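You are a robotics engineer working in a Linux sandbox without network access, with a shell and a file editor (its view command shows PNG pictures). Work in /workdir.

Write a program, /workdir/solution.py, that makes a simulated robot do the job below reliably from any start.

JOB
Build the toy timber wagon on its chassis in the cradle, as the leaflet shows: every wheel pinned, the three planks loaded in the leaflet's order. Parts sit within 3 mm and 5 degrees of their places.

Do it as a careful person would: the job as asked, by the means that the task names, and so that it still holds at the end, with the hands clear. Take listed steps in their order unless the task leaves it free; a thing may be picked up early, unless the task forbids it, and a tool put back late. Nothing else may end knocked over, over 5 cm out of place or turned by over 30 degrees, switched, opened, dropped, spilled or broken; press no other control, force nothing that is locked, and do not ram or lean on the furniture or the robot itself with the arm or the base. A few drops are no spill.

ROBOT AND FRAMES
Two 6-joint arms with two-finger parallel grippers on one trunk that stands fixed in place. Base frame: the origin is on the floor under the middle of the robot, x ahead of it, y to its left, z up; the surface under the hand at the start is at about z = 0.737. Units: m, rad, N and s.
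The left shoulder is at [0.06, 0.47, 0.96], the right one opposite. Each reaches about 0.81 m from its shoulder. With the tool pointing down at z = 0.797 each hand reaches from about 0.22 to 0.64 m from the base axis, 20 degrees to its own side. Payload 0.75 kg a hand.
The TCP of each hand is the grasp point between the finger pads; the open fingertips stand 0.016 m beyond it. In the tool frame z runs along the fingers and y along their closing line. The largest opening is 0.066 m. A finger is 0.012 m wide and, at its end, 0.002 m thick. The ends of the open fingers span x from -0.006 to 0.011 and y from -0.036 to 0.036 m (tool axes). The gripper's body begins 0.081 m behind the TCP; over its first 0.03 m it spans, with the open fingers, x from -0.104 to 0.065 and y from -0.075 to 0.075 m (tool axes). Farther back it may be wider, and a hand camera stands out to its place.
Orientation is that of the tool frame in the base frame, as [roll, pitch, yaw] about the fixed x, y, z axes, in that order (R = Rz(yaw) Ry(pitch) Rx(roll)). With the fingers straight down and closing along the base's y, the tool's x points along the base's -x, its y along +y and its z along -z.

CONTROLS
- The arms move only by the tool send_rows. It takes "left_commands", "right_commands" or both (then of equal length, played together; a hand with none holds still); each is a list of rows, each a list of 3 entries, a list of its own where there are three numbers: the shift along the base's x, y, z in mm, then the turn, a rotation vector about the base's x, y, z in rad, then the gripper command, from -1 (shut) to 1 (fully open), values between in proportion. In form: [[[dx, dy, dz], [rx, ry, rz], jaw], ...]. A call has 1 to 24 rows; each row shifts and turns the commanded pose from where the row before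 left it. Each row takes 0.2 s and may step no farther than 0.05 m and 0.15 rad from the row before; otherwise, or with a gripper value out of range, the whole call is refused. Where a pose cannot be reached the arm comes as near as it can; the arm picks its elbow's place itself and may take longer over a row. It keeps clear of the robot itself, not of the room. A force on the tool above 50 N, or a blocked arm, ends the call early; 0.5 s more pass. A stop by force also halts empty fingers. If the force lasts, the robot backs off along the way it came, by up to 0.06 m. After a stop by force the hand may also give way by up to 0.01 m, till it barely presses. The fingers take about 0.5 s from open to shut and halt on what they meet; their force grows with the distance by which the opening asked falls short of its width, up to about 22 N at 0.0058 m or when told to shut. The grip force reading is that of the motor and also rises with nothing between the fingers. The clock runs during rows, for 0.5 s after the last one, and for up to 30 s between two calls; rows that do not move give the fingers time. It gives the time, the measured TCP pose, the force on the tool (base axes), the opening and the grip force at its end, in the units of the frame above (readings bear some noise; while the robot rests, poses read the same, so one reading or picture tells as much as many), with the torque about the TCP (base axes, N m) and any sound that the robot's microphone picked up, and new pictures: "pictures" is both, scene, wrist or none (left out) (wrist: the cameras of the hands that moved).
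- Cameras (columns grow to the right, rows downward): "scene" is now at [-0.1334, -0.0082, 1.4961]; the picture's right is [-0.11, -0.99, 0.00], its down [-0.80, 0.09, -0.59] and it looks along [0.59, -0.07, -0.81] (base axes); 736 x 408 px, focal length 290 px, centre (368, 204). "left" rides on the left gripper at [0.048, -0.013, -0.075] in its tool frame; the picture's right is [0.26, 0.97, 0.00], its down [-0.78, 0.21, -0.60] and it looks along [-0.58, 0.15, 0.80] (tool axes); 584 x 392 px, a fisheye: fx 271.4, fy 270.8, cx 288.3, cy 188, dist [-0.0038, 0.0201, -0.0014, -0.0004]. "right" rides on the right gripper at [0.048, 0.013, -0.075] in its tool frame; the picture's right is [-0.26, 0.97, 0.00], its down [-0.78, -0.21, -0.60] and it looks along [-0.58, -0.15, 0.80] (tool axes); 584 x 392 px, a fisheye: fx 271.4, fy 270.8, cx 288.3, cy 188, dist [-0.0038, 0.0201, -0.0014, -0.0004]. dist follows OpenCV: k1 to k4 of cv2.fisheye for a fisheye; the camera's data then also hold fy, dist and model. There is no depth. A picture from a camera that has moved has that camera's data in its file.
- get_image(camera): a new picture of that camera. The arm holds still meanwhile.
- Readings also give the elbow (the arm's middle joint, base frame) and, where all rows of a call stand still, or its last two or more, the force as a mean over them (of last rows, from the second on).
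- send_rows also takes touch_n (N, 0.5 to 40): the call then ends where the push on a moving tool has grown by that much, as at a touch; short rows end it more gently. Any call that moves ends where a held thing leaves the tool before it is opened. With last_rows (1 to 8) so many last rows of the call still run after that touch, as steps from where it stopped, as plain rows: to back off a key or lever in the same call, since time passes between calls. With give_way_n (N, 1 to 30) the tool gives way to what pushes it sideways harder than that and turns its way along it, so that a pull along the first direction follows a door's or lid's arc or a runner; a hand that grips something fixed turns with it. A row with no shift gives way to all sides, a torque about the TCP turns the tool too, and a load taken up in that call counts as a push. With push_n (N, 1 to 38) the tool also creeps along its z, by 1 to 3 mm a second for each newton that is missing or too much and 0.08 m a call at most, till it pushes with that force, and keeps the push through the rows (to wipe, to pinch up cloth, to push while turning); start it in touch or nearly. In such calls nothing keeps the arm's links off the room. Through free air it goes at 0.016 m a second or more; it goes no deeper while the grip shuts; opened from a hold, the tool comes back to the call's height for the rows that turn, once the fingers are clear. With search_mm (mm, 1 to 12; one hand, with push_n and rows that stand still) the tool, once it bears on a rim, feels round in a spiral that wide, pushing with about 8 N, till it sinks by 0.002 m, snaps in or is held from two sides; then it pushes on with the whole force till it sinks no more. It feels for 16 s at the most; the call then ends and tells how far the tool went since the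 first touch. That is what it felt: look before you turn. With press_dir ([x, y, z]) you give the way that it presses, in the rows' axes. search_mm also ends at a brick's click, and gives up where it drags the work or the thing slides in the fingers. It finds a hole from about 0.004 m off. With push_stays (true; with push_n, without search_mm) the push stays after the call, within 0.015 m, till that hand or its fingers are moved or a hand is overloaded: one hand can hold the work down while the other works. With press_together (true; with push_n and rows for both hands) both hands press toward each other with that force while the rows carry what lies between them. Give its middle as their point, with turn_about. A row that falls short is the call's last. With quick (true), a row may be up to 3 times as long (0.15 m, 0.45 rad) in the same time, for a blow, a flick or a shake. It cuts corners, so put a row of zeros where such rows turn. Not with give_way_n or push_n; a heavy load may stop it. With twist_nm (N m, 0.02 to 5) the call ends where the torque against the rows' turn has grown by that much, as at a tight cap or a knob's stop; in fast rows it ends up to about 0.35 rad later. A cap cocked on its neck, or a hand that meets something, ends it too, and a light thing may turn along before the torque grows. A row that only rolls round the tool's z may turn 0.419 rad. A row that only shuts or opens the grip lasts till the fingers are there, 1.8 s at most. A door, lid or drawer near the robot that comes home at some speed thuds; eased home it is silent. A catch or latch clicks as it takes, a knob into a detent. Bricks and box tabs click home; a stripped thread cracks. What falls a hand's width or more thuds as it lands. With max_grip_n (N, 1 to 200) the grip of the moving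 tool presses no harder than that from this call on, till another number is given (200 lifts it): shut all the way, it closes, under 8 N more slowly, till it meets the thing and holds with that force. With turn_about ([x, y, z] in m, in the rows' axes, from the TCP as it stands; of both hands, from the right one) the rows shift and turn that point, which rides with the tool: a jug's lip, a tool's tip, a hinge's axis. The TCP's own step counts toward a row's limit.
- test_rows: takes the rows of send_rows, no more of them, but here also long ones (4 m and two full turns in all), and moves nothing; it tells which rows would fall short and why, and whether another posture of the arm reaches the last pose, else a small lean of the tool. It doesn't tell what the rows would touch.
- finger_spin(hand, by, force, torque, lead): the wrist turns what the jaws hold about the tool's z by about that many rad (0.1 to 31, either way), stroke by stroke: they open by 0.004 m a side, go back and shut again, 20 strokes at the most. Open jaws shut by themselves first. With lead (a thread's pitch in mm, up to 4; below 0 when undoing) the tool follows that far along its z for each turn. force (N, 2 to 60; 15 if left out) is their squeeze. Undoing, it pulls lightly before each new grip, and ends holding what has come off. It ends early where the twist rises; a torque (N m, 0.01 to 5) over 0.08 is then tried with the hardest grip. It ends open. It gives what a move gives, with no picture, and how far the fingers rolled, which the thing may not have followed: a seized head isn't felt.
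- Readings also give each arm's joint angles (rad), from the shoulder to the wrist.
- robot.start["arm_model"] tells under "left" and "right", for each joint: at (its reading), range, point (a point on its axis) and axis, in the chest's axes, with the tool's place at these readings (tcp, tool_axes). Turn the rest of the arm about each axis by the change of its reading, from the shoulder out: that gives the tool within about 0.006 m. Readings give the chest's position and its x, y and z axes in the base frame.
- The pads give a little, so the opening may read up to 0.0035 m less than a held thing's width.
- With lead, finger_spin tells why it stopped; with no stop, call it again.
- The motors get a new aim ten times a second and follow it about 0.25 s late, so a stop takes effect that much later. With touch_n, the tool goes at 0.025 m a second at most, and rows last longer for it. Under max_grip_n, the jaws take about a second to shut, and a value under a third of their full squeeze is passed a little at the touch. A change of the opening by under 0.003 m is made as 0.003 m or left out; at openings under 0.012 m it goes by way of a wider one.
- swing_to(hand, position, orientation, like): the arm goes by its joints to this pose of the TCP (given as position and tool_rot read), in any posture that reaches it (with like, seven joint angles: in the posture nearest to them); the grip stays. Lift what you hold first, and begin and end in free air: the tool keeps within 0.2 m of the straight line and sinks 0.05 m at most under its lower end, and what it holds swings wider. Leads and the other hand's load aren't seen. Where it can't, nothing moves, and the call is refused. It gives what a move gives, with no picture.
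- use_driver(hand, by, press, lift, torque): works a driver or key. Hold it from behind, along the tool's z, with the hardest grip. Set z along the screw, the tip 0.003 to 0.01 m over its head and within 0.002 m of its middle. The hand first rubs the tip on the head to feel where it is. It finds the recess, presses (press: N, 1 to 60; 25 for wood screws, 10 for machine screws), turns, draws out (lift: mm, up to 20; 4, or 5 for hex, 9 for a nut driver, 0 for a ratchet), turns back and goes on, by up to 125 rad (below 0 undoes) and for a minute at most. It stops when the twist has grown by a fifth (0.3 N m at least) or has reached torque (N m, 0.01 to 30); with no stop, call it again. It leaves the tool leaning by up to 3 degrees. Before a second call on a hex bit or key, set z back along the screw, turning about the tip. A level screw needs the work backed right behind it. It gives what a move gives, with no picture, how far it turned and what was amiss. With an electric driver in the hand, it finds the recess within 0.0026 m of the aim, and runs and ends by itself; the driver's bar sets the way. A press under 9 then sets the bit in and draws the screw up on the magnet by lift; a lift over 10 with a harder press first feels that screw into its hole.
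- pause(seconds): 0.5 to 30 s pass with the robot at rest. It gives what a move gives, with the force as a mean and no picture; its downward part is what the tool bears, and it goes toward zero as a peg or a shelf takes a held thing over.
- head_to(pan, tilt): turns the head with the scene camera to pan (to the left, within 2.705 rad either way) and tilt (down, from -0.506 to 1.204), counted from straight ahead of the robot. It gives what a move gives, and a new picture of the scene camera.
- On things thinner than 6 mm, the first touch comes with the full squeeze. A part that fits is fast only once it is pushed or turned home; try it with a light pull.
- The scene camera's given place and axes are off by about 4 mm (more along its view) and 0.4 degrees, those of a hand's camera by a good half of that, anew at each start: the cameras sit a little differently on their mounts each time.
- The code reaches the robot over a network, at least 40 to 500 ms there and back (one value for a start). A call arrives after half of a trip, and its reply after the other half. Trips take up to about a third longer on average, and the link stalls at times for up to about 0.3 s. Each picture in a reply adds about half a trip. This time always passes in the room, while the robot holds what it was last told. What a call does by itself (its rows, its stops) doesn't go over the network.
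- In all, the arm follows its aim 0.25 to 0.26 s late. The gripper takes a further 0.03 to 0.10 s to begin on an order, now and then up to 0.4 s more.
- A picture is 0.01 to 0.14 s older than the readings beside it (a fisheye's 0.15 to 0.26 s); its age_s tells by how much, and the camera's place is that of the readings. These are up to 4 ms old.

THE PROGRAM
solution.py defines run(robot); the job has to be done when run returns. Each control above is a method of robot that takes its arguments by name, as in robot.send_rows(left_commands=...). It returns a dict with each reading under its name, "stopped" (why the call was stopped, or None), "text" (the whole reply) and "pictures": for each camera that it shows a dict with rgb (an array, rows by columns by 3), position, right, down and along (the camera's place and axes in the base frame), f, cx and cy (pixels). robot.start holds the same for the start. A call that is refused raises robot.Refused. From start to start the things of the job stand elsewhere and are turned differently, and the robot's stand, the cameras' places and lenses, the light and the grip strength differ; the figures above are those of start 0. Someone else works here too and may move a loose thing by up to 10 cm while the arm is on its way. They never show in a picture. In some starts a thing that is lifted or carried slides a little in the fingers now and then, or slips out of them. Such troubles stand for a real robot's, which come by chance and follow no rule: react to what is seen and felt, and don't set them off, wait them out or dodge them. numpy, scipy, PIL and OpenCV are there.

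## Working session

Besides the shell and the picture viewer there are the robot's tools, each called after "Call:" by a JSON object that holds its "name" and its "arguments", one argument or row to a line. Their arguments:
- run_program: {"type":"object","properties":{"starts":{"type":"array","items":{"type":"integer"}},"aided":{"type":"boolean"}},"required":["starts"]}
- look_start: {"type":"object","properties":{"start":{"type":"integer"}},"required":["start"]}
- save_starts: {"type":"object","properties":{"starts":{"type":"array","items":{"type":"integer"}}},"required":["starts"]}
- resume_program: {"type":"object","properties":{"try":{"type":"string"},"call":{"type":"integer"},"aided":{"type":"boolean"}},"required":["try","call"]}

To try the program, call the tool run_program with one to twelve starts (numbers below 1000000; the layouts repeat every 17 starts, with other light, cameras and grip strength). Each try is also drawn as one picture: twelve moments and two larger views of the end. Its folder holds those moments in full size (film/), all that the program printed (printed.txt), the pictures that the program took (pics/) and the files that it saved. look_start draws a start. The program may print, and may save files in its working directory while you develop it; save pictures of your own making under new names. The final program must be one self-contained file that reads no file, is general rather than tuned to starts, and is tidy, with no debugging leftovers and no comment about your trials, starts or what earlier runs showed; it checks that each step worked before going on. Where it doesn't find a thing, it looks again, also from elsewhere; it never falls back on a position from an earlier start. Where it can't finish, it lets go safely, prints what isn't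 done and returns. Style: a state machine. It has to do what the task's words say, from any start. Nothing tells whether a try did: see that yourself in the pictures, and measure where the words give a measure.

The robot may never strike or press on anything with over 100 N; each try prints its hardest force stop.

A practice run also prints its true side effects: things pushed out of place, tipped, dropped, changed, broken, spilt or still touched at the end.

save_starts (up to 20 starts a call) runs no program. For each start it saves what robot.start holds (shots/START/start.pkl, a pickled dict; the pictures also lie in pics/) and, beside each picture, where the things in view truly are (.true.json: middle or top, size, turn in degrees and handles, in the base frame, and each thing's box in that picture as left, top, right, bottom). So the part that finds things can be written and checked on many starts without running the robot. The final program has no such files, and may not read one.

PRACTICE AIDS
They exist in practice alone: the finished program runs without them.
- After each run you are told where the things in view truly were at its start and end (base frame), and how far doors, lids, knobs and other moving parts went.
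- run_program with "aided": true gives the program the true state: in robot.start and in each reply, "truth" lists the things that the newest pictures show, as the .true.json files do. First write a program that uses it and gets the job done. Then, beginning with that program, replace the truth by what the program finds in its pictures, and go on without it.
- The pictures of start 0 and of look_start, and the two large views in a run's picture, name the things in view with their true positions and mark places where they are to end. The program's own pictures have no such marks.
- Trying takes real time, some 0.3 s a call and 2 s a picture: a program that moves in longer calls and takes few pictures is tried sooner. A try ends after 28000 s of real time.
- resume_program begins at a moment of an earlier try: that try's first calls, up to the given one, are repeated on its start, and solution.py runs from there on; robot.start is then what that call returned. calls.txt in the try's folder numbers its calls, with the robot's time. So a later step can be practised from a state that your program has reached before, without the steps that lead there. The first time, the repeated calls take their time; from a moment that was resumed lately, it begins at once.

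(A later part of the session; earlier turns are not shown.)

View /workdir/v/a.png

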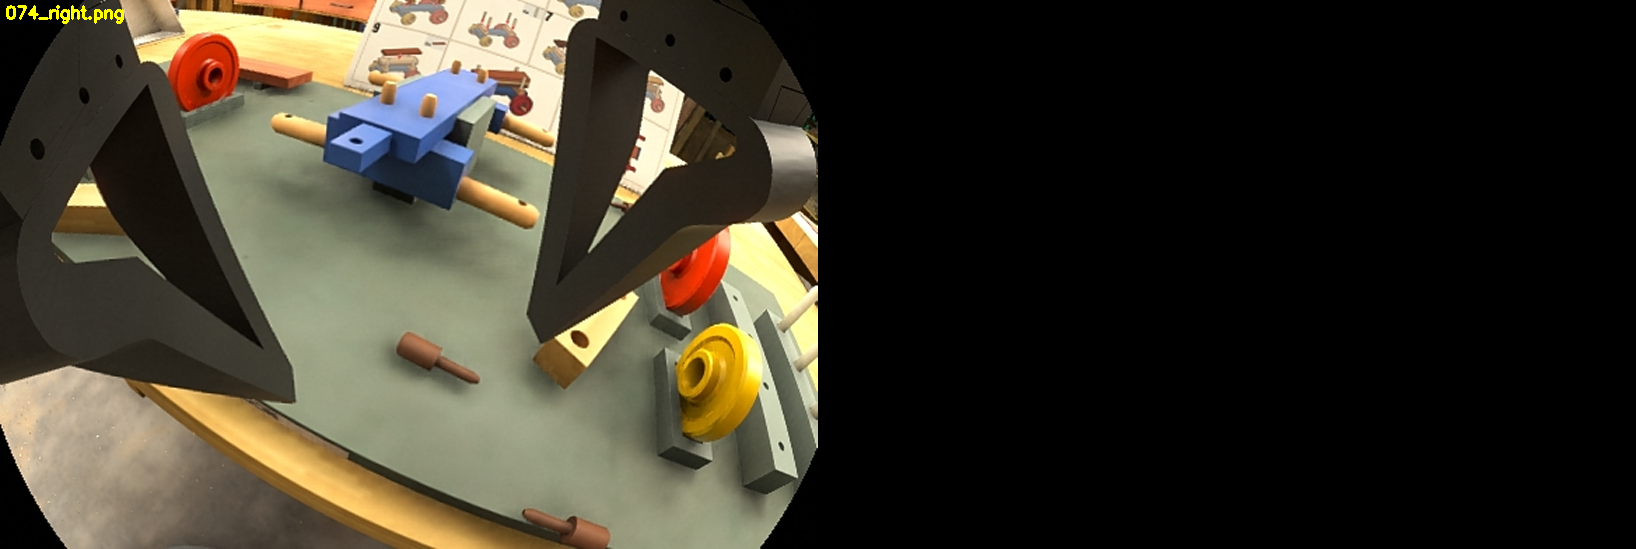

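```bash
cd /workdir && python3 lg.py 027_start145 3 2.5 100 74r 74 80r && cp v/a.png v/b.png && python3 lg.py 027_start128 3 2.5 100 76r 80r 80 && python3 -c "
import cv2,numpy as np
a=cv2.imread('v/b.png');b=cv2.imread('v/a.png');w=min(a.shape[1],b.shape[1]);cv2.imwrite('v/a.png',np.vstack([a[:,:w],b[:,:w]]))"; cat src/25_kit.py
```

```text
# ---------------------------------------------------------------- the parts and their seats
# A part's origin is the middle of its thickest piece, and it goes into its seat along its own -z.

class Grip:
    """A way to hold a part. The cost says how ill it suits fitting the part; an endless one is for carrying."""

    def __init__(self, tip, approach, closing, width, cost=np.inf, risk=0):
        R = np.array([np.cross(closing, approach), closing, approach]).T
        self.pose, self.width, self.cost, self.risk = pose(np.array(tip, float) - R @ FINGERTIP, R), width, cost, risk
        self.closed = self

    def askew(self, pivot, degrees, width):
        """The hand comes turned about the part's x direction, and the part turns to its pads as they close."""
        grip = copy.copy(self)
        grip.pose, grip.width = about(pivot, rot(X * degrees * DEG)) @ self.pose, width
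        grip.risk += 1 + abs(degrees) / 25
        return grip

    def varied(self):
        """Nearly the same grip, which may fit where this one just does not."""
        grip, shift = copy.copy(self), pose(RNG.uniform(-1.5, 1.5, 3) * (1, 1, 0.5) - Z)
        grip.pose = self.pose @ shift @ about(FINGERTIP, rot(RNG.uniform(-8, 8, 3) * (0.4, 1, 1) * DEG))
        grip.risk += 1
        return grip


def slanted(degrees):
    return np.array([np.sin(degrees * DEG), 0, -np.cos(degrees * DEG)])


def rod_grip(height, radius, degrees, way, cost=np.inf, risk=0):
    """Fingers across a rod at an angle to it, their far corner level with its far side."""
    c = np.cos(degrees * DEG)
    tip = (max(max(radius, 3.8) - 0.3 - 5 * abs(c), 0), 0, height - 6 * c)
    return Grip(tip, slanted(degrees), way * Y, 2 * radius, cost, risk)


def pinches(height, radius, risk):
    """Grips for getting a rod out of a tight place."""
    grips = [rod_grip(height, radius, a, way, risk=risk) for a in (75, 90, 105) for way in (1, -1)]
    return grips + [grip.askew(height * Z, a, grip.width + abs(a) / 3.3)
                    for grip in grips for a in (25, -25, 45, -45, 65, -65)]


def all_round(step):
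    return [turn(Z, a) for a in range(0, 360, step)]


def either_end(turns):
    return turns + [turn(X, 180) @ T for T in turns]


def resting(height, axis=X, degrees=0):
    return pose((0, 0, height)) @ turn(axis, degrees)


class Kind:
    """A sort of part: its shape, the turns that leave it the same, its grips and the ways it can lie.

    It may be put down in the first few of those ways, or into one of its berths in the jig.
    """

    def __init__(self, name, solids, half, turns, grips, rests, few=1):
        self.stands, self.berths = rests[:few], []
        self.name, self.solids, self.half, self.grips, self.rests = name, solids, np.array(half), grips, rests
        self.turns, self.paint, self.round = np.array(turns), solids[0].paint, len(turns) > 4
        self.hull = np.vstack([points for solid in solids for points, _ in solid.outline(1e3 * X, 8)])

    def aligned(self, place, like):
        """Of the poses that look the same as one, the nearest to another."""
        places = place @ self.turns
        return places[(places[:, :3, :3] * like[:3, :3]).sum((1, 2)).argmax()]

    def apart(self, place, other):
        return norm(apply(self.aligned(place, other), self.hull) - apply(other, self.hull)).max()


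def wheel_kind(name, paint, r, s):
    profile = [(-14, 12), (-7, 12), (-7, r - 1.5), (-5.5, r), (5.5, r), (7, r - 1.5), (7, 12), (14, 12)]
    grips = [Grip((0.62 * r * s, 0, 0), -X, Z, 14 * s, 0)]
    grips += [Grip((0, 0, 8 * s + 5 * np.sin(a * DEG)), slanted(a), way * Y, 24 * s, 2.5)
              for a in (20, 40, 55) for way in (1, -1)]
    return Kind(name, lathe(paint, ORIGIN, Z, profile, s), np.array([r, r, 14]) * s, either_end(all_round(8)),
                grips, [resting(14 * s), resting(r * s, X, 90), resting(17 * s, X, 19)])


def pin_kind(s):
    profile = [(-28.2, 1.1), (-25.5, 2.45), (-8.3, 2.45), (-8.3, 5.45), (7.3, 5.45), (8.3, 4.45)]
    grips = [rod_grip(1.5, 5.45 * s, a, -1, ((a - 55) / 25) ** 2) for a in (15, 30, 45, 50, 55, 60)]
    grips += [rod_grip(1.5, 5.45 * s, a, 1, 0.3 + (a / 60) ** 2) for a in (0, 15, 30, 45, 55, 62, 70)]
    grips += [rod_grip(0, 5.45 * s, a, way) for a in (120, 135, 150, 180) for way in (1, -1)]
    lengthwise = [Grip((4.5 * s, y, -10 * s), X, way * Z, 36.5 * s, risk=1 + abs(y) / 3)
                  for y in (0, 3, -3) for way in (1, -1)]
    grips += lengthwise + [grip.askew(-10 * s * Z, a, 37.5 * s) for grip in lengthwise for a in (16, -16)]
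    grips += pinches(0, 5.45 * s, 0) + pinches(-15 * s, 2.45 * s, 1) + pinches(-21 * s, 2.45 * s, 1)
    return Kind("linchpin", lathe("pin", ORIGIN, Z, profile, s), np.array([5.45, 5.45, 28.2]) * s, all_round(10),
                grips, [resting(5.45 * s, Y, 90), resting(8.3 * s, Y, 180), resting(28.2 * s)])


def stake_kind(s):
    profile = [(-32, 3.5), (-30.5, 5), (30.5, 5), (32, 3.5)]
    grips = [rod_grip((20 - a / 5) * s, 5 * s, a, 1, ((a - 20) / 60) ** 2) for a in (0, 15, 30, 45, 55, 65, 75)]
    grips += [rod_grip(8 * s, 5 * s, a, -1, 0.2) for a in (45, 55, 65, 75)]
    grips += pinches(0, 5 * s, 0) + pinches(20 * s, 5 * s, 0.5)
    return Kind("stake", lathe("stake", ORIGIN, Z, profile, s), np.array([5, 5, 32]) * s,
                either_end(all_round(12)), grips, [resting(5 * s, Y, 90), resting(32 * s)])


def bolster_kind(s):
    solids = box("wood", (-40, 40), (-11, 11), (-10, 10), s)
    for side in (1, -1):
        solids += hole((side * STAKE_HOLE, 0, 10), Z, 5.1, s) + hole((side * 12, 0, -10), -Z, 4.2, s)
    grips = [Grip((x + a / 10, 0, a / 20 - 5), slanted(a), way * Y, 22 * s, (a / 80) ** 2 + (x / 40) ** 2)
             for a in (0, 15, 30, 40, 50, 60, 68) for x in (0, -12, -24) for way in (1, -1)]
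    for roll, width in ((0, 22), (90, 20), (180, 22), (270, 20)):
        R = turn(X, roll)[:3, :3]
        grips += [Grip(R @ (-16, 0, -3), R @ slanted(a), R @ Y * way, width * s)
                  for a in (15, 30, 45, 60) for way in (1, -1)]
        grips += [Grip(R @ (7 - 40 * s, 0, -2), R @ slanted(a), R @ Y * way, width * s, risk=1)
                  for a in (-25, 0, 20, 40) for way in (1, -1)]
        grips += [Grip(R @ (0, 0, -2), -R @ Z, R @ Y * way, width * s).askew(ORIGIN, a, 27.5 * s)
                  for a in (20, -20) for way in (1, -1)]
    rests = [resting(10 * s), resting(40 * s, Y, 90), resting(11 * s, X, 90), resting(10 * s, X, 180)]
    return Kind("bolster", solids, np.array([40, 11, 10]) * s, all_round(180), grips, rests, 2)


def plank_kind(paint, s):
    grips = [Grip((x + a / 10, 0, a / 14 - 4.5), slanted(a), way * Y, 44 * s, (a / 70) ** 2 + (x / 40) ** 2)
             for a in (0, 15, 30, 40, 50, 60) for x in (0, -15, -30) for way in (1, -1)]
    return Kind(paint + " plank", box(paint, (-95, 95), (-22, 22), (-6, 6), s), np.array([95, 22, 6]) * s,
                either_end(all_round(180)), grips, [resting(6 * s)])


class Part(Body):
    """One part of the kit. Its pose is None while it is lost or in a hand."""

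    def __init__(self, kind, place=None):
        super().__init__(kind.name, kind.solids, place)
        self.kind, self.seat = kind, None
        self.last_seen, self.searches, self.fumbles, self.tried_grips = ORIGIN, 0, 0, []

    @property
    def hull(self):
        return apply(self.pose, self.kind.hull)

    def on_bench(self):
        return self.hull[:, 2].min() < -4

    def sit(self, seat):
        self.seat, seat.part = seat, self

    def unseat(self):
        if self.seat:
            self.seat.part = self.seat = None

    def lose(self, place):
        self.unseat()
        self.pose, self.last_seen, self.searches = None, place[:3, 3], 0


class Seat:
    """Where a part belongs on the chassis, how far it slides to there, and how much of that is a chamfer."""

    def __init__(self, name, kind, place, depth, chamfer):
        self.name, self.kind, self.place, self.depth, self.chamfer, self.part = name, kind, place, depth, chamfer, None

    def covers(self, other):
        """Whether the part in this seat bars the way into another one."""
        beyond = apply(inv(other.place) @ self.place, self.kind.hull)
        beyond = beyond[beyond[:, 2] > other.kind.half[2] + 1]
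        return (abs(beyond[:, :2]) < other.kind.half[:2] + 0.5).all(1).any()


def kit(s):
    """The seats in the leaflet's order, and the parts. Those with a stand in the jig are first looked for there."""
    def at(x, y, z, axis=X, degrees=0):
        return pose(np.array([x, y, z]) * s) @ turn(axis, degrees)

    pin, bolster, stake = pin_kind(s), bolster_kind(s), stake_kind(s)
    wheels = wheel_kind("small wheel", "yellow", 30, s), wheel_kind("large wheel", "red", 37.8, s)
    planks = [plank_kind(paint, s) for paint in ("dark", "pale", "reddish")]
    ends, sides = list(zip(("front", "rear"), AXLES)), (("right", -1), ("left", 1))
    seats = [Seat(f"{end} {side} wheel", kind, at(x, k * (SHOULDER + 14.5), z, X, -90 * k), 46.5 * s, 4.5)
             for (end, (x, z)), kind in zip(ends, wheels) for side, k in sides]
    seats += [Seat(f"{end} {side} linchpin", pin, at(x, k * PIN_HOLE, z + 15.3), 20 * s, 2.5)
              for side, k in sides for end, (x, z) in ends[::-1]]
    seats += [Seat(f"{end} bolster", bolster, at(x, 0, DECK + 10, Z, 90), 12 * s, 3.5) for end, (x, _) in ends[::-1]]
    seats += [Seat(f"{end} {side} stake", stake, at(x, k * STAKE_HOLE, DECK + 37), 15 * s, 2)
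              for end, (x, _) in ends[::-1] for side, k in sides[::-1]]
    seats += [Seat(kind.name, kind, at(30, 0, DECK + 26 + 12 * i), (49 - 12 * i) * s, 2)
              for i, kind in enumerate(planks)]
    for kind, x in zip(wheels, (-100, 0)):
        kind.berths = [at(x, k * 205, kind.half[0] / s, X, 90) for k in (1, -1)]
    for kind in planks:
        kind.berths = [at(-50, 290, 14), at(-50, 368.5, 14), at(107, 270, 14, Z, 90)]
    stake.berths = [at(x, STAKE_RACK, 41) for x in RACK_X]
    parts = [Part(kind, kind.berths[i]) for i, kind in enumerate(planks)]
    parts += [Part(kind, berth) for kind in wheels for berth in kind.berths] + [Part(bolster) for _ in range(2)]
    return seats, parts + [Part(stake, berth) for berth in stake.berths] + [Part(pin) for _ in range(4)]
```

View /workdir/v/a.png

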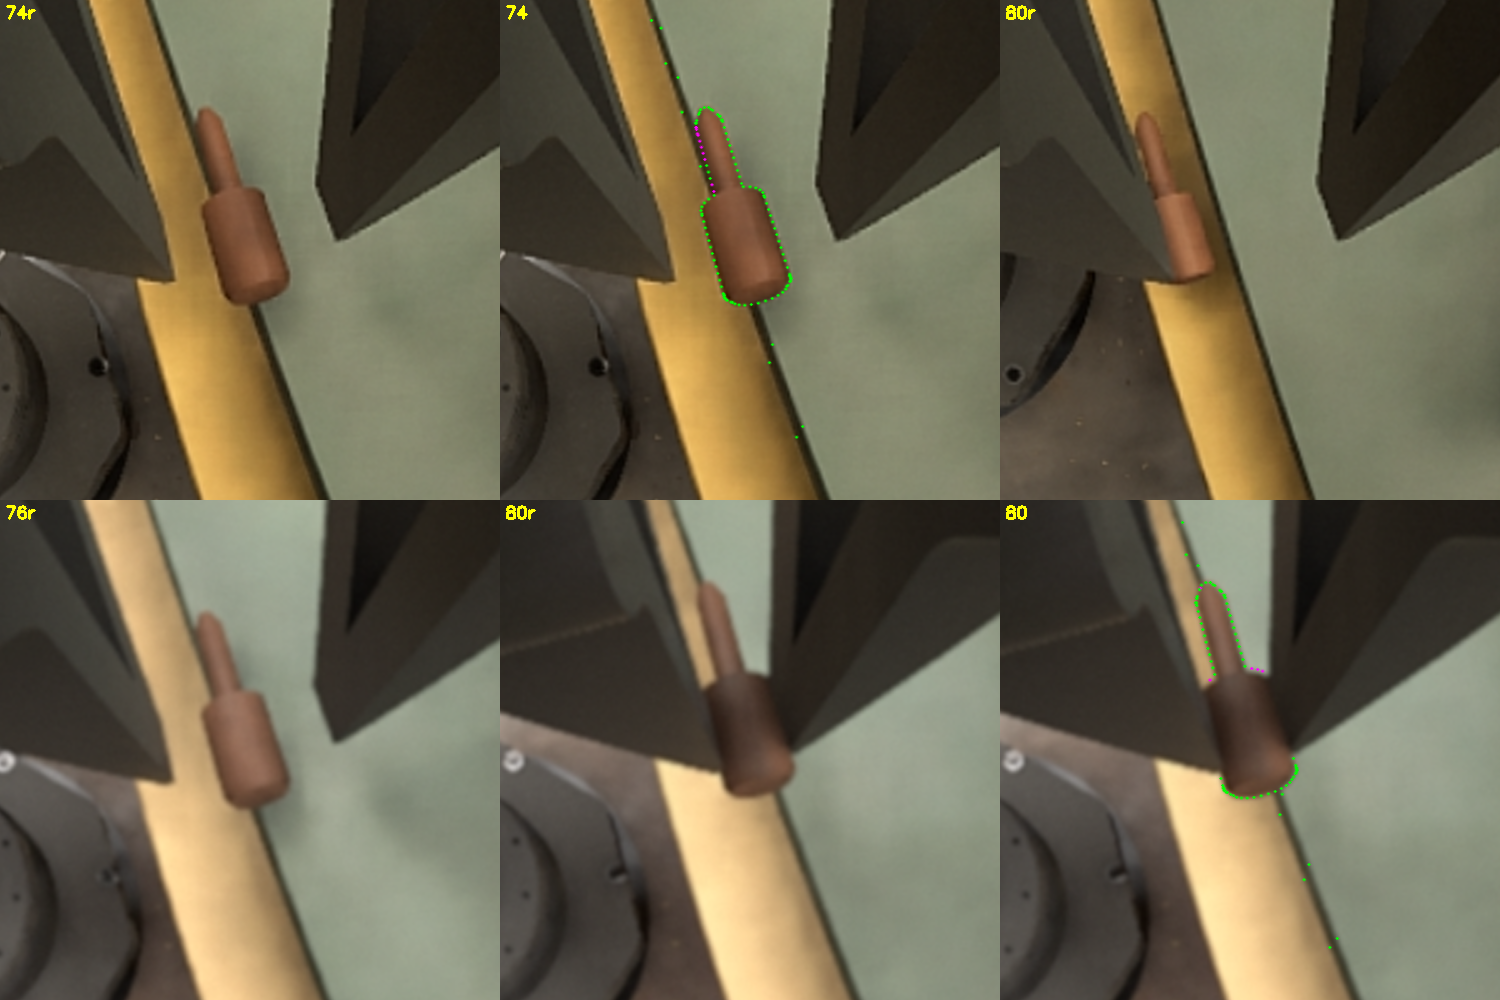

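```bash
cd /workdir && cat src/45_site.py src/70_plan.py
```

```text
# ---------------------------------------------------------------- what is known of the workplace

class Setback(Exception):
    """A step did not work out."""


class Blocked(Setback):
    """An arm was held up by something."""


class Site:
    """The jig's place in the base frame, and everything on and around it in the work frame."""

    def __init__(self, frame, scale):
        self.set_up(frame, scale)

    def set_up(self, frame, scale):
        self.frame, self.first_frame, self.scale = frame, frame, scale
        self.jig, self.chassis = Body("jig", jig_solids(scale), pose()), Body("chassis", chassis_solids(scale), pose())
        self.seats, self.parts = kit(scale)

    def room(self):
        base = inv(self.frame)
        return [Body("room", room_solids(self.scale), base @ self.first_frame), Body("stand", stand_solids(), base)]

    def known(self, *but):
        return [b for b in [self.jig, self.chassis] + self.parts if b.pose is not None and b not in but]

    def scene(self, *but):
        return self.known(*but) + self.room()

    def wagon(self):
        return [self.chassis] + [seat.part for seat in self.seats if seat.part]

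    def loose(self, kind=None):
        return [part for part in self.parts if part.pose is not None and not part.seat and kind in (None, part.kind)]

    def lost(self, kind=None):
        return [part for part in self.parts if part.pose is None and kind in (None, part.kind)]

    def empty(self, kind=None):
        return [seat for seat in self.seats if not seat.part and kind in (None, seat.kind)]

    def covering(self, seat):
        return [other.part for other in self.seats if other.part and other.covers(seat)]

    def home(self, seat):
        return self.chassis.pose @ seat.place

    def offset(self, seat, place):
        """How far the nose of a part at some place is beside a seat's axis, and how far it still has to go."""
        kind, home = seat.kind, self.home(seat)
        noses = np.array([(k * 0.5 * kind.half[0] * (not kind.round), 0, -kind.half[2]) for k in (1, -1)])
        moves = apply(inv(home) @ kind.aligned(place, home), noses) - noses
        return norm(moves[:, :2]).max(), moves[:, 2].mean()

    def entered(self, seat, place, play=6):
        aside, height = self.offset(seat, place)
        return aside < play and -4 < height < seat.depth - seat.chamfer - 1.2

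    def begun(self, part):
        return any(self.entered(seat, part.pose) for seat in self.empty(part.kind))

    def teeters(self, part):
        inside = min(sign * (part.pose[i, 3] - edge * self.scale)
                     for i, edges in enumerate((BOARD_X, BOARD_Y)) for sign, edge in zip((1, -1), edges))
        return part.kind.round and inside < 8

    def under_wagon(self, part):
        low = part.hull[:, 2].max() < 32 and not self.begun(part)
        return low and Relief(self.wagon(), 2, (2,)).above(part.hull).min() < 0


class Relief:
    """A height map of the workplace, which tells how near points come to the bodies in it."""
    CORNER, SPAN = np.array([-520, -660]), np.array([860, 1320])

    def __init__(self, bodies, cell=1, radii=(0, 1, 2, 3, 5, 8, 12, 17)):
        self.cell, self.size = cell, self.SPAN // cell
        height = np.full(self.size, -100, np.float32)
        for body in bodies:
            for solid in body.solids:
                eye = apply(body.pose, solid.centre) + 1e5 * Z
                start = apply(inv(body.pose), eye)
                rim = self.cells(apply(body.pose, np.vstack([points for points, _ in solid.outline(start, 3)])))
                (i0, j0), (i1, j1) = rim.min(0), rim.max(0) + 1
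                for strip in (slice(i, min(i + 32, i1)) for i in range(i0, i1, 32)):
                    grid = np.moveaxis(np.mgrid[strip, j0:j1, 0:1], 0, -1).reshape(-1, 3) * cell + (*self.CORNER, 0)
                    rays = unit(grid - eye)
                    top = eye[2] + rays[:, 2] * solid.hit(start, rays @ body.pose[:3, :3])[0]
                    height[strip, j0:j1] = np.maximum(height[strip, j0:j1], top.reshape(-1, j1 - j0))
        self.layers = np.zeros((*self.size, len(radii)), np.float16)
        for layer, more in enumerate(np.diff((0,) + radii) // cell):
            height = cv2.dilate(height, cv2.getStructuringElement(cv2.MORPH_ELLIPSE, (2 * more + 1,) * 2))
            self.layers[..., layer] = height
        self.beside = np.float32(np.add(radii, (0,) + radii[:-1]) / 2)

    def cells(self, points):
        return np.clip(np.rint((points[..., :2] - self.CORNER) / self.cell).astype(int), 0, self.size - 1)

    def above(self, points):
        """How high the points lie over everything within each of the radii."""
        cells = self.cells(points)
        return points[..., 2:].astype(np.float32) - self.layers[cells[..., 0], cells[..., 1]]

    def clearance(self, points):
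        return np.sqrt((np.maximum(self.above(points), 0) ** 2 + self.beside ** 2).min(-1))


# ---------------------------------------------------------------- choosing how to hold a part

class Hold:
    """An arm's grip on a part at some place, with the opening that the fingers have room for there.

    Under the wagon, the hand comes in from one side and drags the part out to one side.
    """

    def __init__(self, cost=np.inf, arm=None, grip=None, place=None, opening=None):
        self.cost, self.arm, self.grip, self.place, self.opening = cost, arm, grip, place, opening
        self.way_in = self.way_out = ORIGIN


def cheapest(holds):
    return min(holds, key=lambda hold: hold.cost, default=Hold())


def crowding(relief, arm, tools, opening):
    """The cost of how near the open hand comes to other things. The fingertips may touch the ground."""
    points = hand_skin(arm.sign, round(opening))
    behind = FINGERTIP[2] - points[:, 2]
    room = relief.clearance(apply(tools, points) + np.outer(np.maximum(3.5 - behind / 8, 0), Z))
    return 3 * ramp((room / (1.5 + 0.045 * behind)).min(1), 2.2, 0.3)


def blindness(arm, tools, gap, marks):
    """The cost of how little the hand's camera sees of some marks, past the fingers."""
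    eye, points = arm.mount[:3, 3], (marks - tools[:, None, :3, 3]) @ tools[:, :3, :3]
    rays = unit(points - eye)
    hidden = cast(eye, rays.reshape(-1, 3), [Body("hand", finger_solids(gap) + palm_solids(gap), pose())])[3] >= 0
    shown = (abs(rays @ arm.mount[:3, :3] - Z) < (0.8, 0.6, 0.45)).all(-1) & ~hidden.reshape(rays.shape[:2])
    return 2.5 * np.exp(-12 * (shown * 120 / np.maximum(norm(points - eye), 80)).mean(1))


def best_hold(arm, kind, grip, place, relief, demands):
    """The best of the part's turns for holding it at a place. The demands give further costs of the tool's poses."""
    places, best = place @ kind.turns, Hold()
    places = places[(places @ grip.pose)[:, 2, 2] < -0.2]
    tools = places @ grip.pose
    cost = arm.strain(tools) + 4 * tools[:, 2, 1] ** 2 + 0.6 * tools[:, 2, 0] ** 2 + grip.risk
    places, cost = places[cost < np.inf], cost[cost < np.inf]
    if not len(cost):
        return best
    cost += demands(places @ grip.pose)
    for play, extra in ((13, 0), (9, 0.3), (5, 0.9)):
        total = cost + extra + crowding(relief, arm, places @ grip.pose, grip.width + play)
        best = cheapest([best, Hold(total.min(), arm, grip, places[total.argmin()], grip.width + play)])
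        if best.cost < cost.min() + extra + 0.3:
            break
    return best


def lanes(site):
    """The room that the wheels which are still to be fitted need on their way onto the axles."""
    return [Body(seat.name, box("room", (-r - 4, r + 4), (-r, r), (-14, seat.depth + 27)), site.home(seat))
            for seat in site.empty() if "wheel" in seat.name for r in seat.kind.half[:1]]


def free_spots(site, part):
    """The roomiest points on the board, one in each of some regions that both arms can reach."""
    relief = Relief(site.scene(part) + lanes(site), 4, (0,))
    room = cv2.distanceTransform(np.uint8(abs(relief.layers[..., 0]) < 1), cv2.DIST_L2, 5) * relief.cell
    spots = []
    for (x0, x1), (y0, y1) in itertools.product(((-150, -60), (-60, 90)), ((-170, -30), (-30, 170))):
        grid = np.mgrid[x0:x1:4, y0:y1:4, 0:1].reshape(3, -1).T
        free = room[tuple(relief.cells(grid).T)]
        spots.append((free.max(), grid[free.argmax()]))
    return [(free, spot) for free, spot in sorted(spots, key=first, reverse=True)[:3] if free > 18]


class Cave:
    """The room around a part that lies under the wagon, and the ways in which it can be drawn out into the open."""

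    def __init__(self, site, part, top):
        self.top, self.floor = top, Relief(site.scene(part, *site.wagon()))
        self.roof = Relief([body.moved(np.diag([1, 1, -1, 1]) @ body.pose) for body in site.wagon()])
        core, self.exits = apply(part.pose, part.kind.hull * (1 - 1.5 / part.kind.half)), []
        for heading in all_round(20):
            way = np.outer(np.arange(6, 120, 6), heading[:3, 0])
            out = top.above(core + way[:, None])[..., 5].min(1) > 0
            if out.any() and self.clearance(core + way[:out.argmax() + 1, None]).min() > 1:
                self.exits.append(way[out.argmax()])

    def clearance(self, points):
        below = np.minimum(self.floor.clearance(points), self.roof.clearance(points * (1, 1, -1)))
        return np.maximum(self.top.clearance(points), below)

    def passage(self, arm, tool, way, opening):
        """The cost of moving the hand along a way that ends in the open."""
        tools = np.array([pose(way * share) @ tool for share in np.linspace(1, 0, int(norm(way) / 10) + 2)[:-1]])
        cost = crowding(self.top, arm, tools[:1], opening)[0] + ramp(arm.joints_for(tools[0])[1], 10, 2)
        return cost if cost == np.inf else max(cost, crowding(self, arm, tools, opening).max()) + norm(way) / 40

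    def add_ways(self, hold):
        """The open hand goes in along its fingers, and the closed one drags the part out over the ground."""
        arm, tool = hold.arm, hold.place @ hold.grip.pose
        ins = [(self.passage(arm, tool, way, hold.opening), way) for way in np.outer((-30, -45, -65), tool[:3, 2])]
        outs = [(self.passage(arm, tool, way, hold.grip.closed.width), way) for way in self.exits]
        (cost_in, hold.way_in), (cost_out, hold.way_out) = (min(ways, key=first, default=(np.inf, ORIGIN))
                                                            for ways in (ins, outs))
        hold.cost += cost_in + cost_out


class Planner:
    """Weighs the ways of getting one part to a seat, straight or by way of the board."""

    def __init__(self, site, arms, part, seats):
        self.site, self.arms, self.part, self.kind = site, arms, part, part.kind
        self.relief = Relief(site.scene(part))
        self.cave = site.under_wagon(part) and Cave(site, part, self.relief)
        self.marks = np.vstack([apply(body.pose, points) for body in site.wagon() for solid in body.solids
                                if solid.paint != "hole" for points, _ in solid.outline(1e3 * Z, 25)])[::3]
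        self.fitting = {(arm, grip): grip.cost + cheapest(self.at_seat(arm, grip, seat) for seat in seats).cost
                        for arm in arms for grip in self.kind.grips if grip.cost < np.inf}

    def hold(self, arm, grip, place, demands=lambda tools: 0):
        if self.cave and place is self.part.pose:
            closed = functools.partial(crowding, self.cave, arm, opening=grip.closed.width)
            hold = best_hold(arm, self.kind, grip, place, self.cave, closed)
            if hold.cost < np.inf:
                self.cave.add_ways(hold)
        else:
            hold = best_hold(arm, self.kind, grip, place, self.relief, demands)
        hold.cost += 0.7 * self.part.tried_grips.count((arm, grip))
        return hold

    def at_seat(self, arm, grip, seat):
        """The hand has to see the wagon, and to reach the start of the way into the seat."""
        def demands(tools):
            starts = pose(seat.place[:3, 2] * (seat.depth + 6)) @ tools
            return blindness(arm, tools, grip.width, self.marks) + ramp(arm.joints_for(starts)[1], 10, 2)

        return self.hold(arm, grip, self.site.home(seat), demands)

    def to_fit(self, place):
        """The best hold on the part at a place from which it can go straight into its seat."""
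        holds = [self.hold(arm, grip, place) for (arm, grip), cost in self.fitting.items() if cost < np.inf]
        for hold in holds:
            hold.cost += self.fitting.get((hold.arm, hold.grip), 0)
        return cheapest(holds)

    def stages(self):
        """Places at which the part may be put down, each with the cost of going on from there."""
        kind, others, stages = self.kind, self.site.known(self.part), []
        berths = [(0, berth) for berth in kind.berths
                  if kind.name != "stake" and all(norm((other.pose - berth)[:3, 3]) > 35 for other in others)]
        for places in [berths] + [self.on_board(rest, 3 * number) for number, rest in enumerate(kind.stands)]:
            weighed = [(cost + min(self.to_fit(place).cost, 12), place) for cost, place in places]
            stages += sorted(weighed, key=first)[:12]
        return sorted(stages, key=first)

    def on_board(self, rest, cost):
        """Places for the part on the free spots of the board, with the cost of how tight they are."""
        for free, spot in free_spots(self.site, self.part):
            for yaw in range(0, 45 if self.kind.round and abs(rest[2, 2]) > 0.9 else 360, 45):
                place = pose(spot) @ turn(Z, yaw) @ rest
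                hull = apply(place, self.kind.hull)
                if self.relief.above(hull)[:, -3].min() > -1:
                    yield cost + 2 * ramp(free - norm(hull[:, :2] - spot[:2]).max(), 20, -12), place

    def to_put_down(self, arm, grip):
        best = Hold()
        for onward, place in self.stages:
            if onward < best.cost:
                hold = self.hold(arm, grip, place)
                hold.cost += onward
                best = cheapest([best, hold])
        return best

    def to_shift(self):
        """The best hold on the part for putting it down at a better place."""
        grips, best = self.kind.grips, Hold()
        for _ in range(10):
            holds = [self.hold(arm, grip, self.part.pose) for arm in self.arms for grip in grips]
            for hold in sorted(holds, key=lambda hold: hold.cost):
                if self.stages and hold.cost + self.stages[0][0] < best.cost:
                    hold.cost += self.to_put_down(hold.arm, hold.grip.closed).cost
                    best = cheapest([best, hold])
            if best.cost < np.inf:
                break
            grips = [grip.varied() for grip in self.kind.grips]
        return best
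```

```bash
cd /workdir && cat src/50_arm.py; grep -h "handle" runs/027_*/dev.txt | awk '{print $(NF-1)}' | tr '\n' ' '; echo; grep -h " pull " runs/027_*/dev.txt | cut -c1-170 | head -50
```

```text
# ---------------------------------------------------------------- moving an arm

@functools.cache
def hand_skin(side, gap):
    """Points all over the left (1) or right (-1) hand, in the tool frame."""
    return np.vstack([solid.skin((15, 25, 4)) for solid in finger_solids(gap)]
                     + [solid.skin((15, 15, 15)) for solid in palm_solids(gap) + housing_solids(-side)])


class Arm:
    """One arm: where its hand is in the work frame, what it holds, and how it is moved.

    The joints are soft: to move, each has to be led by its sag and by its friction.
    """
    GIVE = 1e-3 / np.array([80, 240, 220, 70, 115, 25])
    WEIGHTS = (3.7, 5.2, 3.1)
    FRICTION, LOAD_FRICTION = np.array([4.9, 2.8, 5.4, 1.9, 1.2, 2.9]) * 1e-3, np.array([0, 0.52, 0.16, 0, 0.2, 0])

    def __init__(self, robot, side, site):
        self.robot, self.side, self.site, self.sign = robot, side, site, 1 if side == "left" else -1
        self.chain = Chain(robot.start["arm_model"][side], robot.start["chest position"])
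        self.offsets, self.fix, self.trim = np.zeros(6), np.zeros(6), np.zeros(3)
        self.jaw = WIDEST
        self.held = self.in_hand = self.watched_at = self.other = None
        self.parked = np.array([0.15 * self.sign, -0.25, 1.85, 0, 1.45, 0])
        self.note(robot.start)
        self.command, self.anchored = self.chain.forward(self.q), False
        self.mount = inv(self.command) @ View(robot.start["pictures"][side]).told

    def note(self, reply):
        self.reply, self.q = reply, self.chain.read(reply, self.side)
        self.gap = reply[self.side + "_finger_gap"] * 1000
        force = reply.get(self.side + "_mean force") or reply[self.side + "_ft_force"]
        self.force = np.array(force) @ self.site.frame[:3, :3]

    @property
    def tool(self):
        return self.tool_at(self.q)

    @property
    def load(self):
        """The pose of the part in the hand."""
        return self.tool @ self.in_hand

    def tool_at(self, q):
        T = inv(self.site.frame) @ self.chain.forward(q + self.offsets)
        T[..., :3, 3], T[..., :3, :3] = T[..., :3, 3] + self.fix[:3], rot(self.fix[3:]) @ T[..., :3, :3]
        return T

    def seen_at(self, tool):
        """Takes note of where the tool was seen to be. More than the arm can be off means that the board has slid."""
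        def error():
            self.fix = np.zeros(6)
            return np.r_[(tool - self.tool)[:3, 3], rotvec(tool[:3, :3] @ self.tool[:3, :3].T)]

        limit = np.array([2, 2, np.inf, np.inf, np.inf, 0.7 * DEG])
        slide = error() - np.clip(error(), -limit, limit)
        self.site.frame = self.site.frame @ inv(pose(slide[:3]) @ about(self.tool[:3, 3], rot(slide[3:])))
        self.fix = error()

    def joints_for(self, tool):
        """The joint readings at which the tool has these poses, and the reach left to spare."""
        T = tool.copy()
        T[..., :3, 3], T[..., :3, :3] = T[..., :3, 3] - self.fix[:3], rot(-self.fix[3:]) @ T[..., :3, :3]
        q, spare = self.chain.inverse(self.site.frame @ T)
        q = q - self.offsets
        return q, np.minimum(spare, self.chain.spare(q))

    def strain(self, tool):
        """How awkward these tool poses are for the arm; endless where it cannot work in them."""
        q, spare = self.joints_for(tool)
        wrist = self.chain.links(q)[2] - self.chain.shoulder
        room = np.minimum(q - self.chain.low, self.chain.high - q)
        return (2 * ramp(spare, 75, 10) + ramp(q[..., 4], 0.65, 0.28) + ramp(q[..., 4], 1.5, 1.95)
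                + ramp(room[..., [3, 5]].min(-1), 0.7, 0.25) + ramp(room[..., 1], 0.15, 0.03)
                + ramp(norm(wrist[..., :2]), 230, 150) + 0.02 * (q[..., 3] ** 2 + q[..., 5] ** 2))

    def burden(self, q):
        """The sag of each joint under the arm's weight, and the lead that overcomes its friction."""
        sag = self.GIVE * sum(weight * self.chain.jacobian(q, link)[2] for link, weight in enumerate(self.WEIGHTS))
        return sag, self.FRICTION + self.LOAD_FRICTION * abs(sag)

    def aim(self, q):
        """The commanded pose that holds the joints at some angles."""
        return self.chain.forward(q + self.burden(q)[0])

    def rows(self, path, pushes):
        """Rows that lead the joints along a path, pressing with a force (N, in the work frame) at each point."""
        sag, friction = self.burden(self.q)
        slack = np.clip((self.chain.inverse(pose(-self.trim) @ self.command)[0] - self.q - sag) / friction, -1, 1)
        commands = []
        for last, q, push in zip([self.q, *path], path, pushes):
            (sag, friction), slack = self.burden(q), np.clip(slack + (q - last) / 0.0015, -1, 1)
            torque = self.chain.jacobian(q)[:3].T @ self.site.frame[:3, :3] @ push
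            commands.append(q + sag + slack * friction + self.GIVE * torque)
        rows = []
        for goal in pose(self.trim) @ self.chain.forward(np.array(commands)):
            twist = rotvec(goal[:3, :3] @ self.command[:3, :3].T)
            count = int(max(norm((goal - self.command)[:3, 3]) / 49, norm(twist) / 0.147)) + 1
            for left in range(count, 0, -1):
                shift, step = np.round((goal - self.command)[:3, 3] / left, 1), np.round(twist / count, 4)
                self.command = pose(self.command[:3, 3] + shift, rot(step) @ self.command[:3, :3])
                rows.append([shift.tolist(), step.tolist(), self.jaw / WIDEST * 2 - 1])
        return rows

    def still(self, count):
        return [[[0, 0, 0], [0, 0, 0], self.jaw / WIDEST * 2 - 1]] * count

    def follow(self, path, free=True, push=ORIGIN):
        """Moves along a joint path and then presses. What a free move misses by is partly made up for in the next."""
        shares = np.linspace(0, 1, int(norm(push) / 3 + 1.9))[1:]
        pushes = np.outer(np.r_[np.zeros(len(path)), shares], push)
        play({self: self.rows([*path] + [path[-1]] * len(shares), pushes) + self.still(1)})
        miss = (self.chain.forward(path[-1]) - self.chain.forward(self.q))[:3, 3]
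        self.anchored &= not free or norm(miss) < 12
        if free and self.anchored and norm(miss) < 8:
            self.trim = np.clip(0.9 * self.trim + 0.35 * miss, -5, 5)

    def straight(self, goals, pace):
        """A joint path that takes the tool straight from goal to goal, by some mm a row."""
        poses, here = [], self.tool
        for goal in goals:
            n = int(max(norm(goal[:3, 3] - here[:3, 3]), 150 * norm(rotvec(inv(here) @ goal))) / pace) + 1
            poses += [blend(here, goal, (i + 1) / n) for i in range(n)]
            here = goal
        path, spare = self.joints_for(np.array(poses))
        if spare.min() < 1 or abs(np.diff(np.vstack([self.q, path]), axis=0)).max() > 0.6:
            raise Setback(f"the {self.side} arm cannot go straight there")
        return path

    def move(self, *goals, pace=8, free=True, push=ORIGIN):
        self.follow(self.straight(goals, pace), free, push)

    def reach(self, goal, tolerance, free=True):
        """Moves to a pose, and again while it misses by more than the tolerance along the tool's axes."""
        for _ in range(3):
            self.move(goal, pace=5, free=free)
            if (abs((inv(self.tool) @ goal)[:3, 3]) < tolerance).all():
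                break

    def raised(self, q, lift):
        """Joints that put the TCP higher. A stretched arm lets the hand lean, so that it never runs out of reach."""
        steps = int(lift / 10) + 1
        for _ in range(steps):
            J = self.chain.jacobian(q) * np.repeat([1, 15 * np.clip(q[2] - 1, 0, 2)], 3)[:, None]
            q = q + np.linalg.solve(J.T @ J + 100 * np.eye(6), J[2] * lift / steps)
        return q

    def flyover(self, way):
        """The least lift that takes the hand and its load over everything along a joint path, or else the best."""
        points = hand_skin(self.sign, round(max(self.gap, self.jaw)))
        if self.held:
            points = np.vstack([points, apply(self.in_hand, self.held.kind.hull)])
        relief, room = Relief(self.site.scene(), 4, (16,)), {}
        for lift in range(0, 240, 15):
            path = np.array([self.raised(q, lift) for q in way])
            room[lift] = relief.above(apply(self.tool_at(path), points)).min()
            if room[lift] > 10:
                break
        return max(room, key=room.get)

    def travel(self, goal, alone=True):
        """Goes to a tool pose by the joints, over everything that is in the way. The other arm makes room first."""
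        if alone:
            self.other.rest()
        self.fix = np.zeros(6)
        target = self.joints_for(goal)[0]
        steps = norm((target - self.q) * (17, 15, 11, 8, 9, 8)) * (1.3 if self.held else 1)
        way = self.q + np.outer(ease(int(steps) + 3), target - self.q)
        lift = self.flyover(way)
        heights, over = np.linspace(0, lift, lift // 25 + 2)[:-1], [self.raised(q, lift) for q in way]
        self.follow([self.raised(self.q, height) for height in heights[1:]] + over)
        if not self.anchored:
            self.command = self.aim(self.q)
            self.swing(self.aim(over[-1]))
        if lift:
            self.follow([self.raised(target, height) for height in heights[::-1]])

    def grip(self, opening, **options):
        self.jaw = float(np.clip(opening, 0, WIDEST))
        play({self: self.still(4)}, **options)

    def rest(self):
        """Takes the arm out of the way."""
        if abs(self.q - self.parked).max() > 0.15:
            self.travel(self.tool_at(self.parked), alone=False)

    def swing(self, goal):
        """Goes to a pose in the base frame. This makes the commanded pose known, which the rows only add to."""
        like = np.insert(self.chain.inverse(goal)[0] * self.chain.signs, 2, 0)
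        with contextlib.suppress(self.robot.Refused):
            self.note(self.robot.swing_to(hand=self.side, position=(goal[:3, 3] / 1000).tolist(), like=like.tolist(),
                                          orientation=Rotation.from_matrix(goal[:3, :3]).as_euler("xyz").tolist()))
            self.command, self.anchored = goal, True

    def picture(self):
        view = View(self.robot.get_image(camera=self.side)["pictures"][self.side])
        view.pose = self.tool @ self.mount
        view.riders = [Body("hand", finger_solids(self.gap, grow=0.3) + palm_solids(self.gap), inv(self.mount))]
        if self.held:
            view.riders.append(self.held.moved(inv(self.mount) @ self.in_hand))
        return view


def ease(count):
    return (1 - np.cos(np.linspace(0, np.pi, count))) / 2


def play(rows, **options):
    """Sends rows to one arm or to both."""
    count = max(map(len, rows.values()))
    rows = {arm: own + arm.still(count - len(own)) for arm, own in rows.items()}
    for part in np.array_split(np.arange(count), -(-count // 24)):
        commands = {arm.side + "_commands": [own[i] for i in part] for arm, own in rows.items()}
        reply = next(iter(rows)).robot.send_rows(**commands, **options)
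        for arm in rows:
            arm.note(reply)
            if reply["stopped"]:
                arm.command = arm.aim(arm.q)
                arm.anchored = arm.other.anchored = False
        if reply["stopped"]:
            raise (Setback if "left the tool" in reply["stopped"] else Blocked)(reply["stopped"])
28.9 28.9 28.9 28.9 28.5 28.5 28.5 28.5 30.0 30.0 30.0 30.0 29.5 29.5 29.5 29.5 29.0 29.0 29.0 29.0 28.8 28.8 28.8 28.8 29.0 29.0 29.0 29.3 28.8 28.8 28.8 28.8 28.9 28.9 28.9 28.9 28.8 28.8 28.8 28.8 
100    pull [-105.3   -7.4    0.     0.     0.     0. ] got [-104.4   -6.3    0.     0.     0.    -0.2] gaps [28.9, 28.9] [array([ 1.9,  1.2, -5. ]), array([ 2.7, -0.4, -
676    pull [103.3   6.7   0.    0.    0.    0.4] got [103.    7.    0.    0.    0.    0.4] gaps [28.9, 28.9] [array([-4.6, -3.1,  3.2]), array([-4.5, -0.1,  2.2])]
103    pull [ -36.9 -126.8    0.     0.     0.     0. ] got [ -37.  -125.9    0.     0.     0.     0.4] gaps [28.5, 28.5] [array([ 3.2,  3. , -0.4]), array([-1.3,  4.4,  
661    pull [ 37.4 125.7   0.    0.    0.   -0.4] got [ 37.3 123.8   0.    0.    0.   -0.6] gaps [28.5, 28.5] [array([-3.7, -4.7,  2.1]), array([ 2.3, -3.2, -1.7])]
77    pull [-109.7   35.7    0.     0.     0.     0. ] got [-108.4   34.8    0.     0.     0.    -0.4] gaps [30.0, 30.0] [array([ 0.1, -0.7, -6.2]), array([ 4. , -1.4, -4
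604    pull [109.8 -33.6   0.    0.    0.    0.5] got [107.6 -32.5   0.    0.    0.    0.6] gaps [30.0, 30.0] [array([-5.5, -2.2,  1.7]), array([-6. ,  3.9,  3.6])]
89    pull [-47.   98.6   0.    0.    0.    0. ] got [-45.9  95.    0.    0.    0.    0. ] gaps [29.5, 29.5] [array([-2.3, -6.2,  3.4]), array([ 5.6, -4.6,  0.3])]
604    pull [ 44.9 -95.3   0.    0.    0.   -0.1] got [ 44.  -92.    0.    0.    0.   -0.1] gaps [29.5, 29.5] [array([ 2.8,  6.1, -0.4]), array([-6.6,  5.1,  4.6])]
95    pull [-92.2 -32.7   0.    0.    0.    0. ] got [-87.9 -29.9   0.    0.    0.    0.1] gaps [29.0, 29.0] [array([ 9. ,  6.5, -5.4]), array([ 6.6, -0.9, -2.4])]
620    pull [87.  31.   0.   0.   0.   0.5] got [83.2 29.4  0.   0.   0.  -0.2] gaps [28.7, 29.0] [array([-8.8, -5.7,  9.2]), array([-4.8,  1. ,  0.4])]
621    pull [3.7 1.6 0.  0.  0.  0.7] got [0.3 0.3 0.  0.  0.  0.1] gaps [28.7, 29.0] [array([-8.8, -6.6,  7.2]), array([-6. ,  1.1,  2.8])]
622    pull [3.4 1.4 0.  0.  0.  0.7] got [0.4 0.2 0.  0.  0.  0.1] gaps [29.0, 29.0] [array([-11.4,  -7.6,   5.9]), array([-3.9,  1.5,  3.9])]
86    pull [-48.9  -2.3   0.    0.    0.    0. ] got [-49.3  -2.3   0.    0.    0.   -0.2] gaps [28.8, 28.8] [array([2.7, 1.4, 0.3]), array([ 1.7, -3.2, -9.2])]
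733    pull [49.7  2.1  0.   0.   0.   0.2] got [51.2  0.9  0.   0.   0.   0.2] gaps [28.8, 28.8] [array([-4.1, -3.7,  1.9]), array([-1.2,  0.9, -0.2])]
84    pull [-94.2 -53.1   0.    0.    0.    0. ] got [-91.2 -50.    0.    0.    0.   -0. ] gaps [29.0, 29.0] [array([ 6.2,  3.8, -9.2]), array([ 1.6, -0.8, -8.3])]
649    pull [89.3 50.3  0.   0.   0.   0.3] got [85.8 45.5  0.   0.   0.   0. ] gaps [29.0, 29.3] [array([-12. , -10.4,  11.3]), array([-5.1,  0.4, -0.6])]
650    pull [3.4 4.8 0.  0.  0.  0.3] got [0.2 0.3 0.  0.  0.  0. ] gaps [29.0, 29.0] [array([-9.5, -8.8,  8.7]), array([-2.2, -3.2,  0.9])]
108    pull [-76.4 -15.3   0.    0.    0.    0. ] got [-74.5 -15.    0.    0.    0.   -0.1] gaps [28.8, 28.8] [array([ 4.4,  2. , -7. ]), array([ 3.2, -1.9, -7.8])]
614    pull [71.8 13.3  0.   0.   0.  -0.2] got [69.7 12.6  0.   0.   0.  -0.3] gaps [28.8, 28.8] [array([-8. , -3.4,  6.6]), array([-2.2,  1.8,  4. ])]
101    pull [-98.9  87.6   0.    0.    0.    0. ] got [-99.2  87.3   0.    0.    0.   -0.1] gaps [28.9, 28.9] [array([ 2.9,  0.8, -4.9]), array([ 1.9, -1.8, -1.9])]
613    pull [ 98.6 -86.9   0.    0.    0.    0.1] got [ 98.2 -86.2   0.    0.    0.    0.1] gaps [28.9, 28.9] [array([-0.8, -0.3,  4.4]), array([-3.3,  4.5,  0. ])]
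160    pull [-75.9 -16.4   0.    0.    0.    0. ] got [-73.3 -16.1   0.    0.    0.   -0. ] gaps [28.8, 28.8] [array([ 5.8,  1.7, -8.1]), array([ 4.1, -1.7, -1.2])]
727    pull [71.9 15.9  0.   0.   0.  -0.1] got [68.8 14.   0.   0.   0.  -0.1] gaps [28.8, 28.8] [array([-8.6, -3.1,  7.2]), array([-4.8,  3.5,  3.4])]
```

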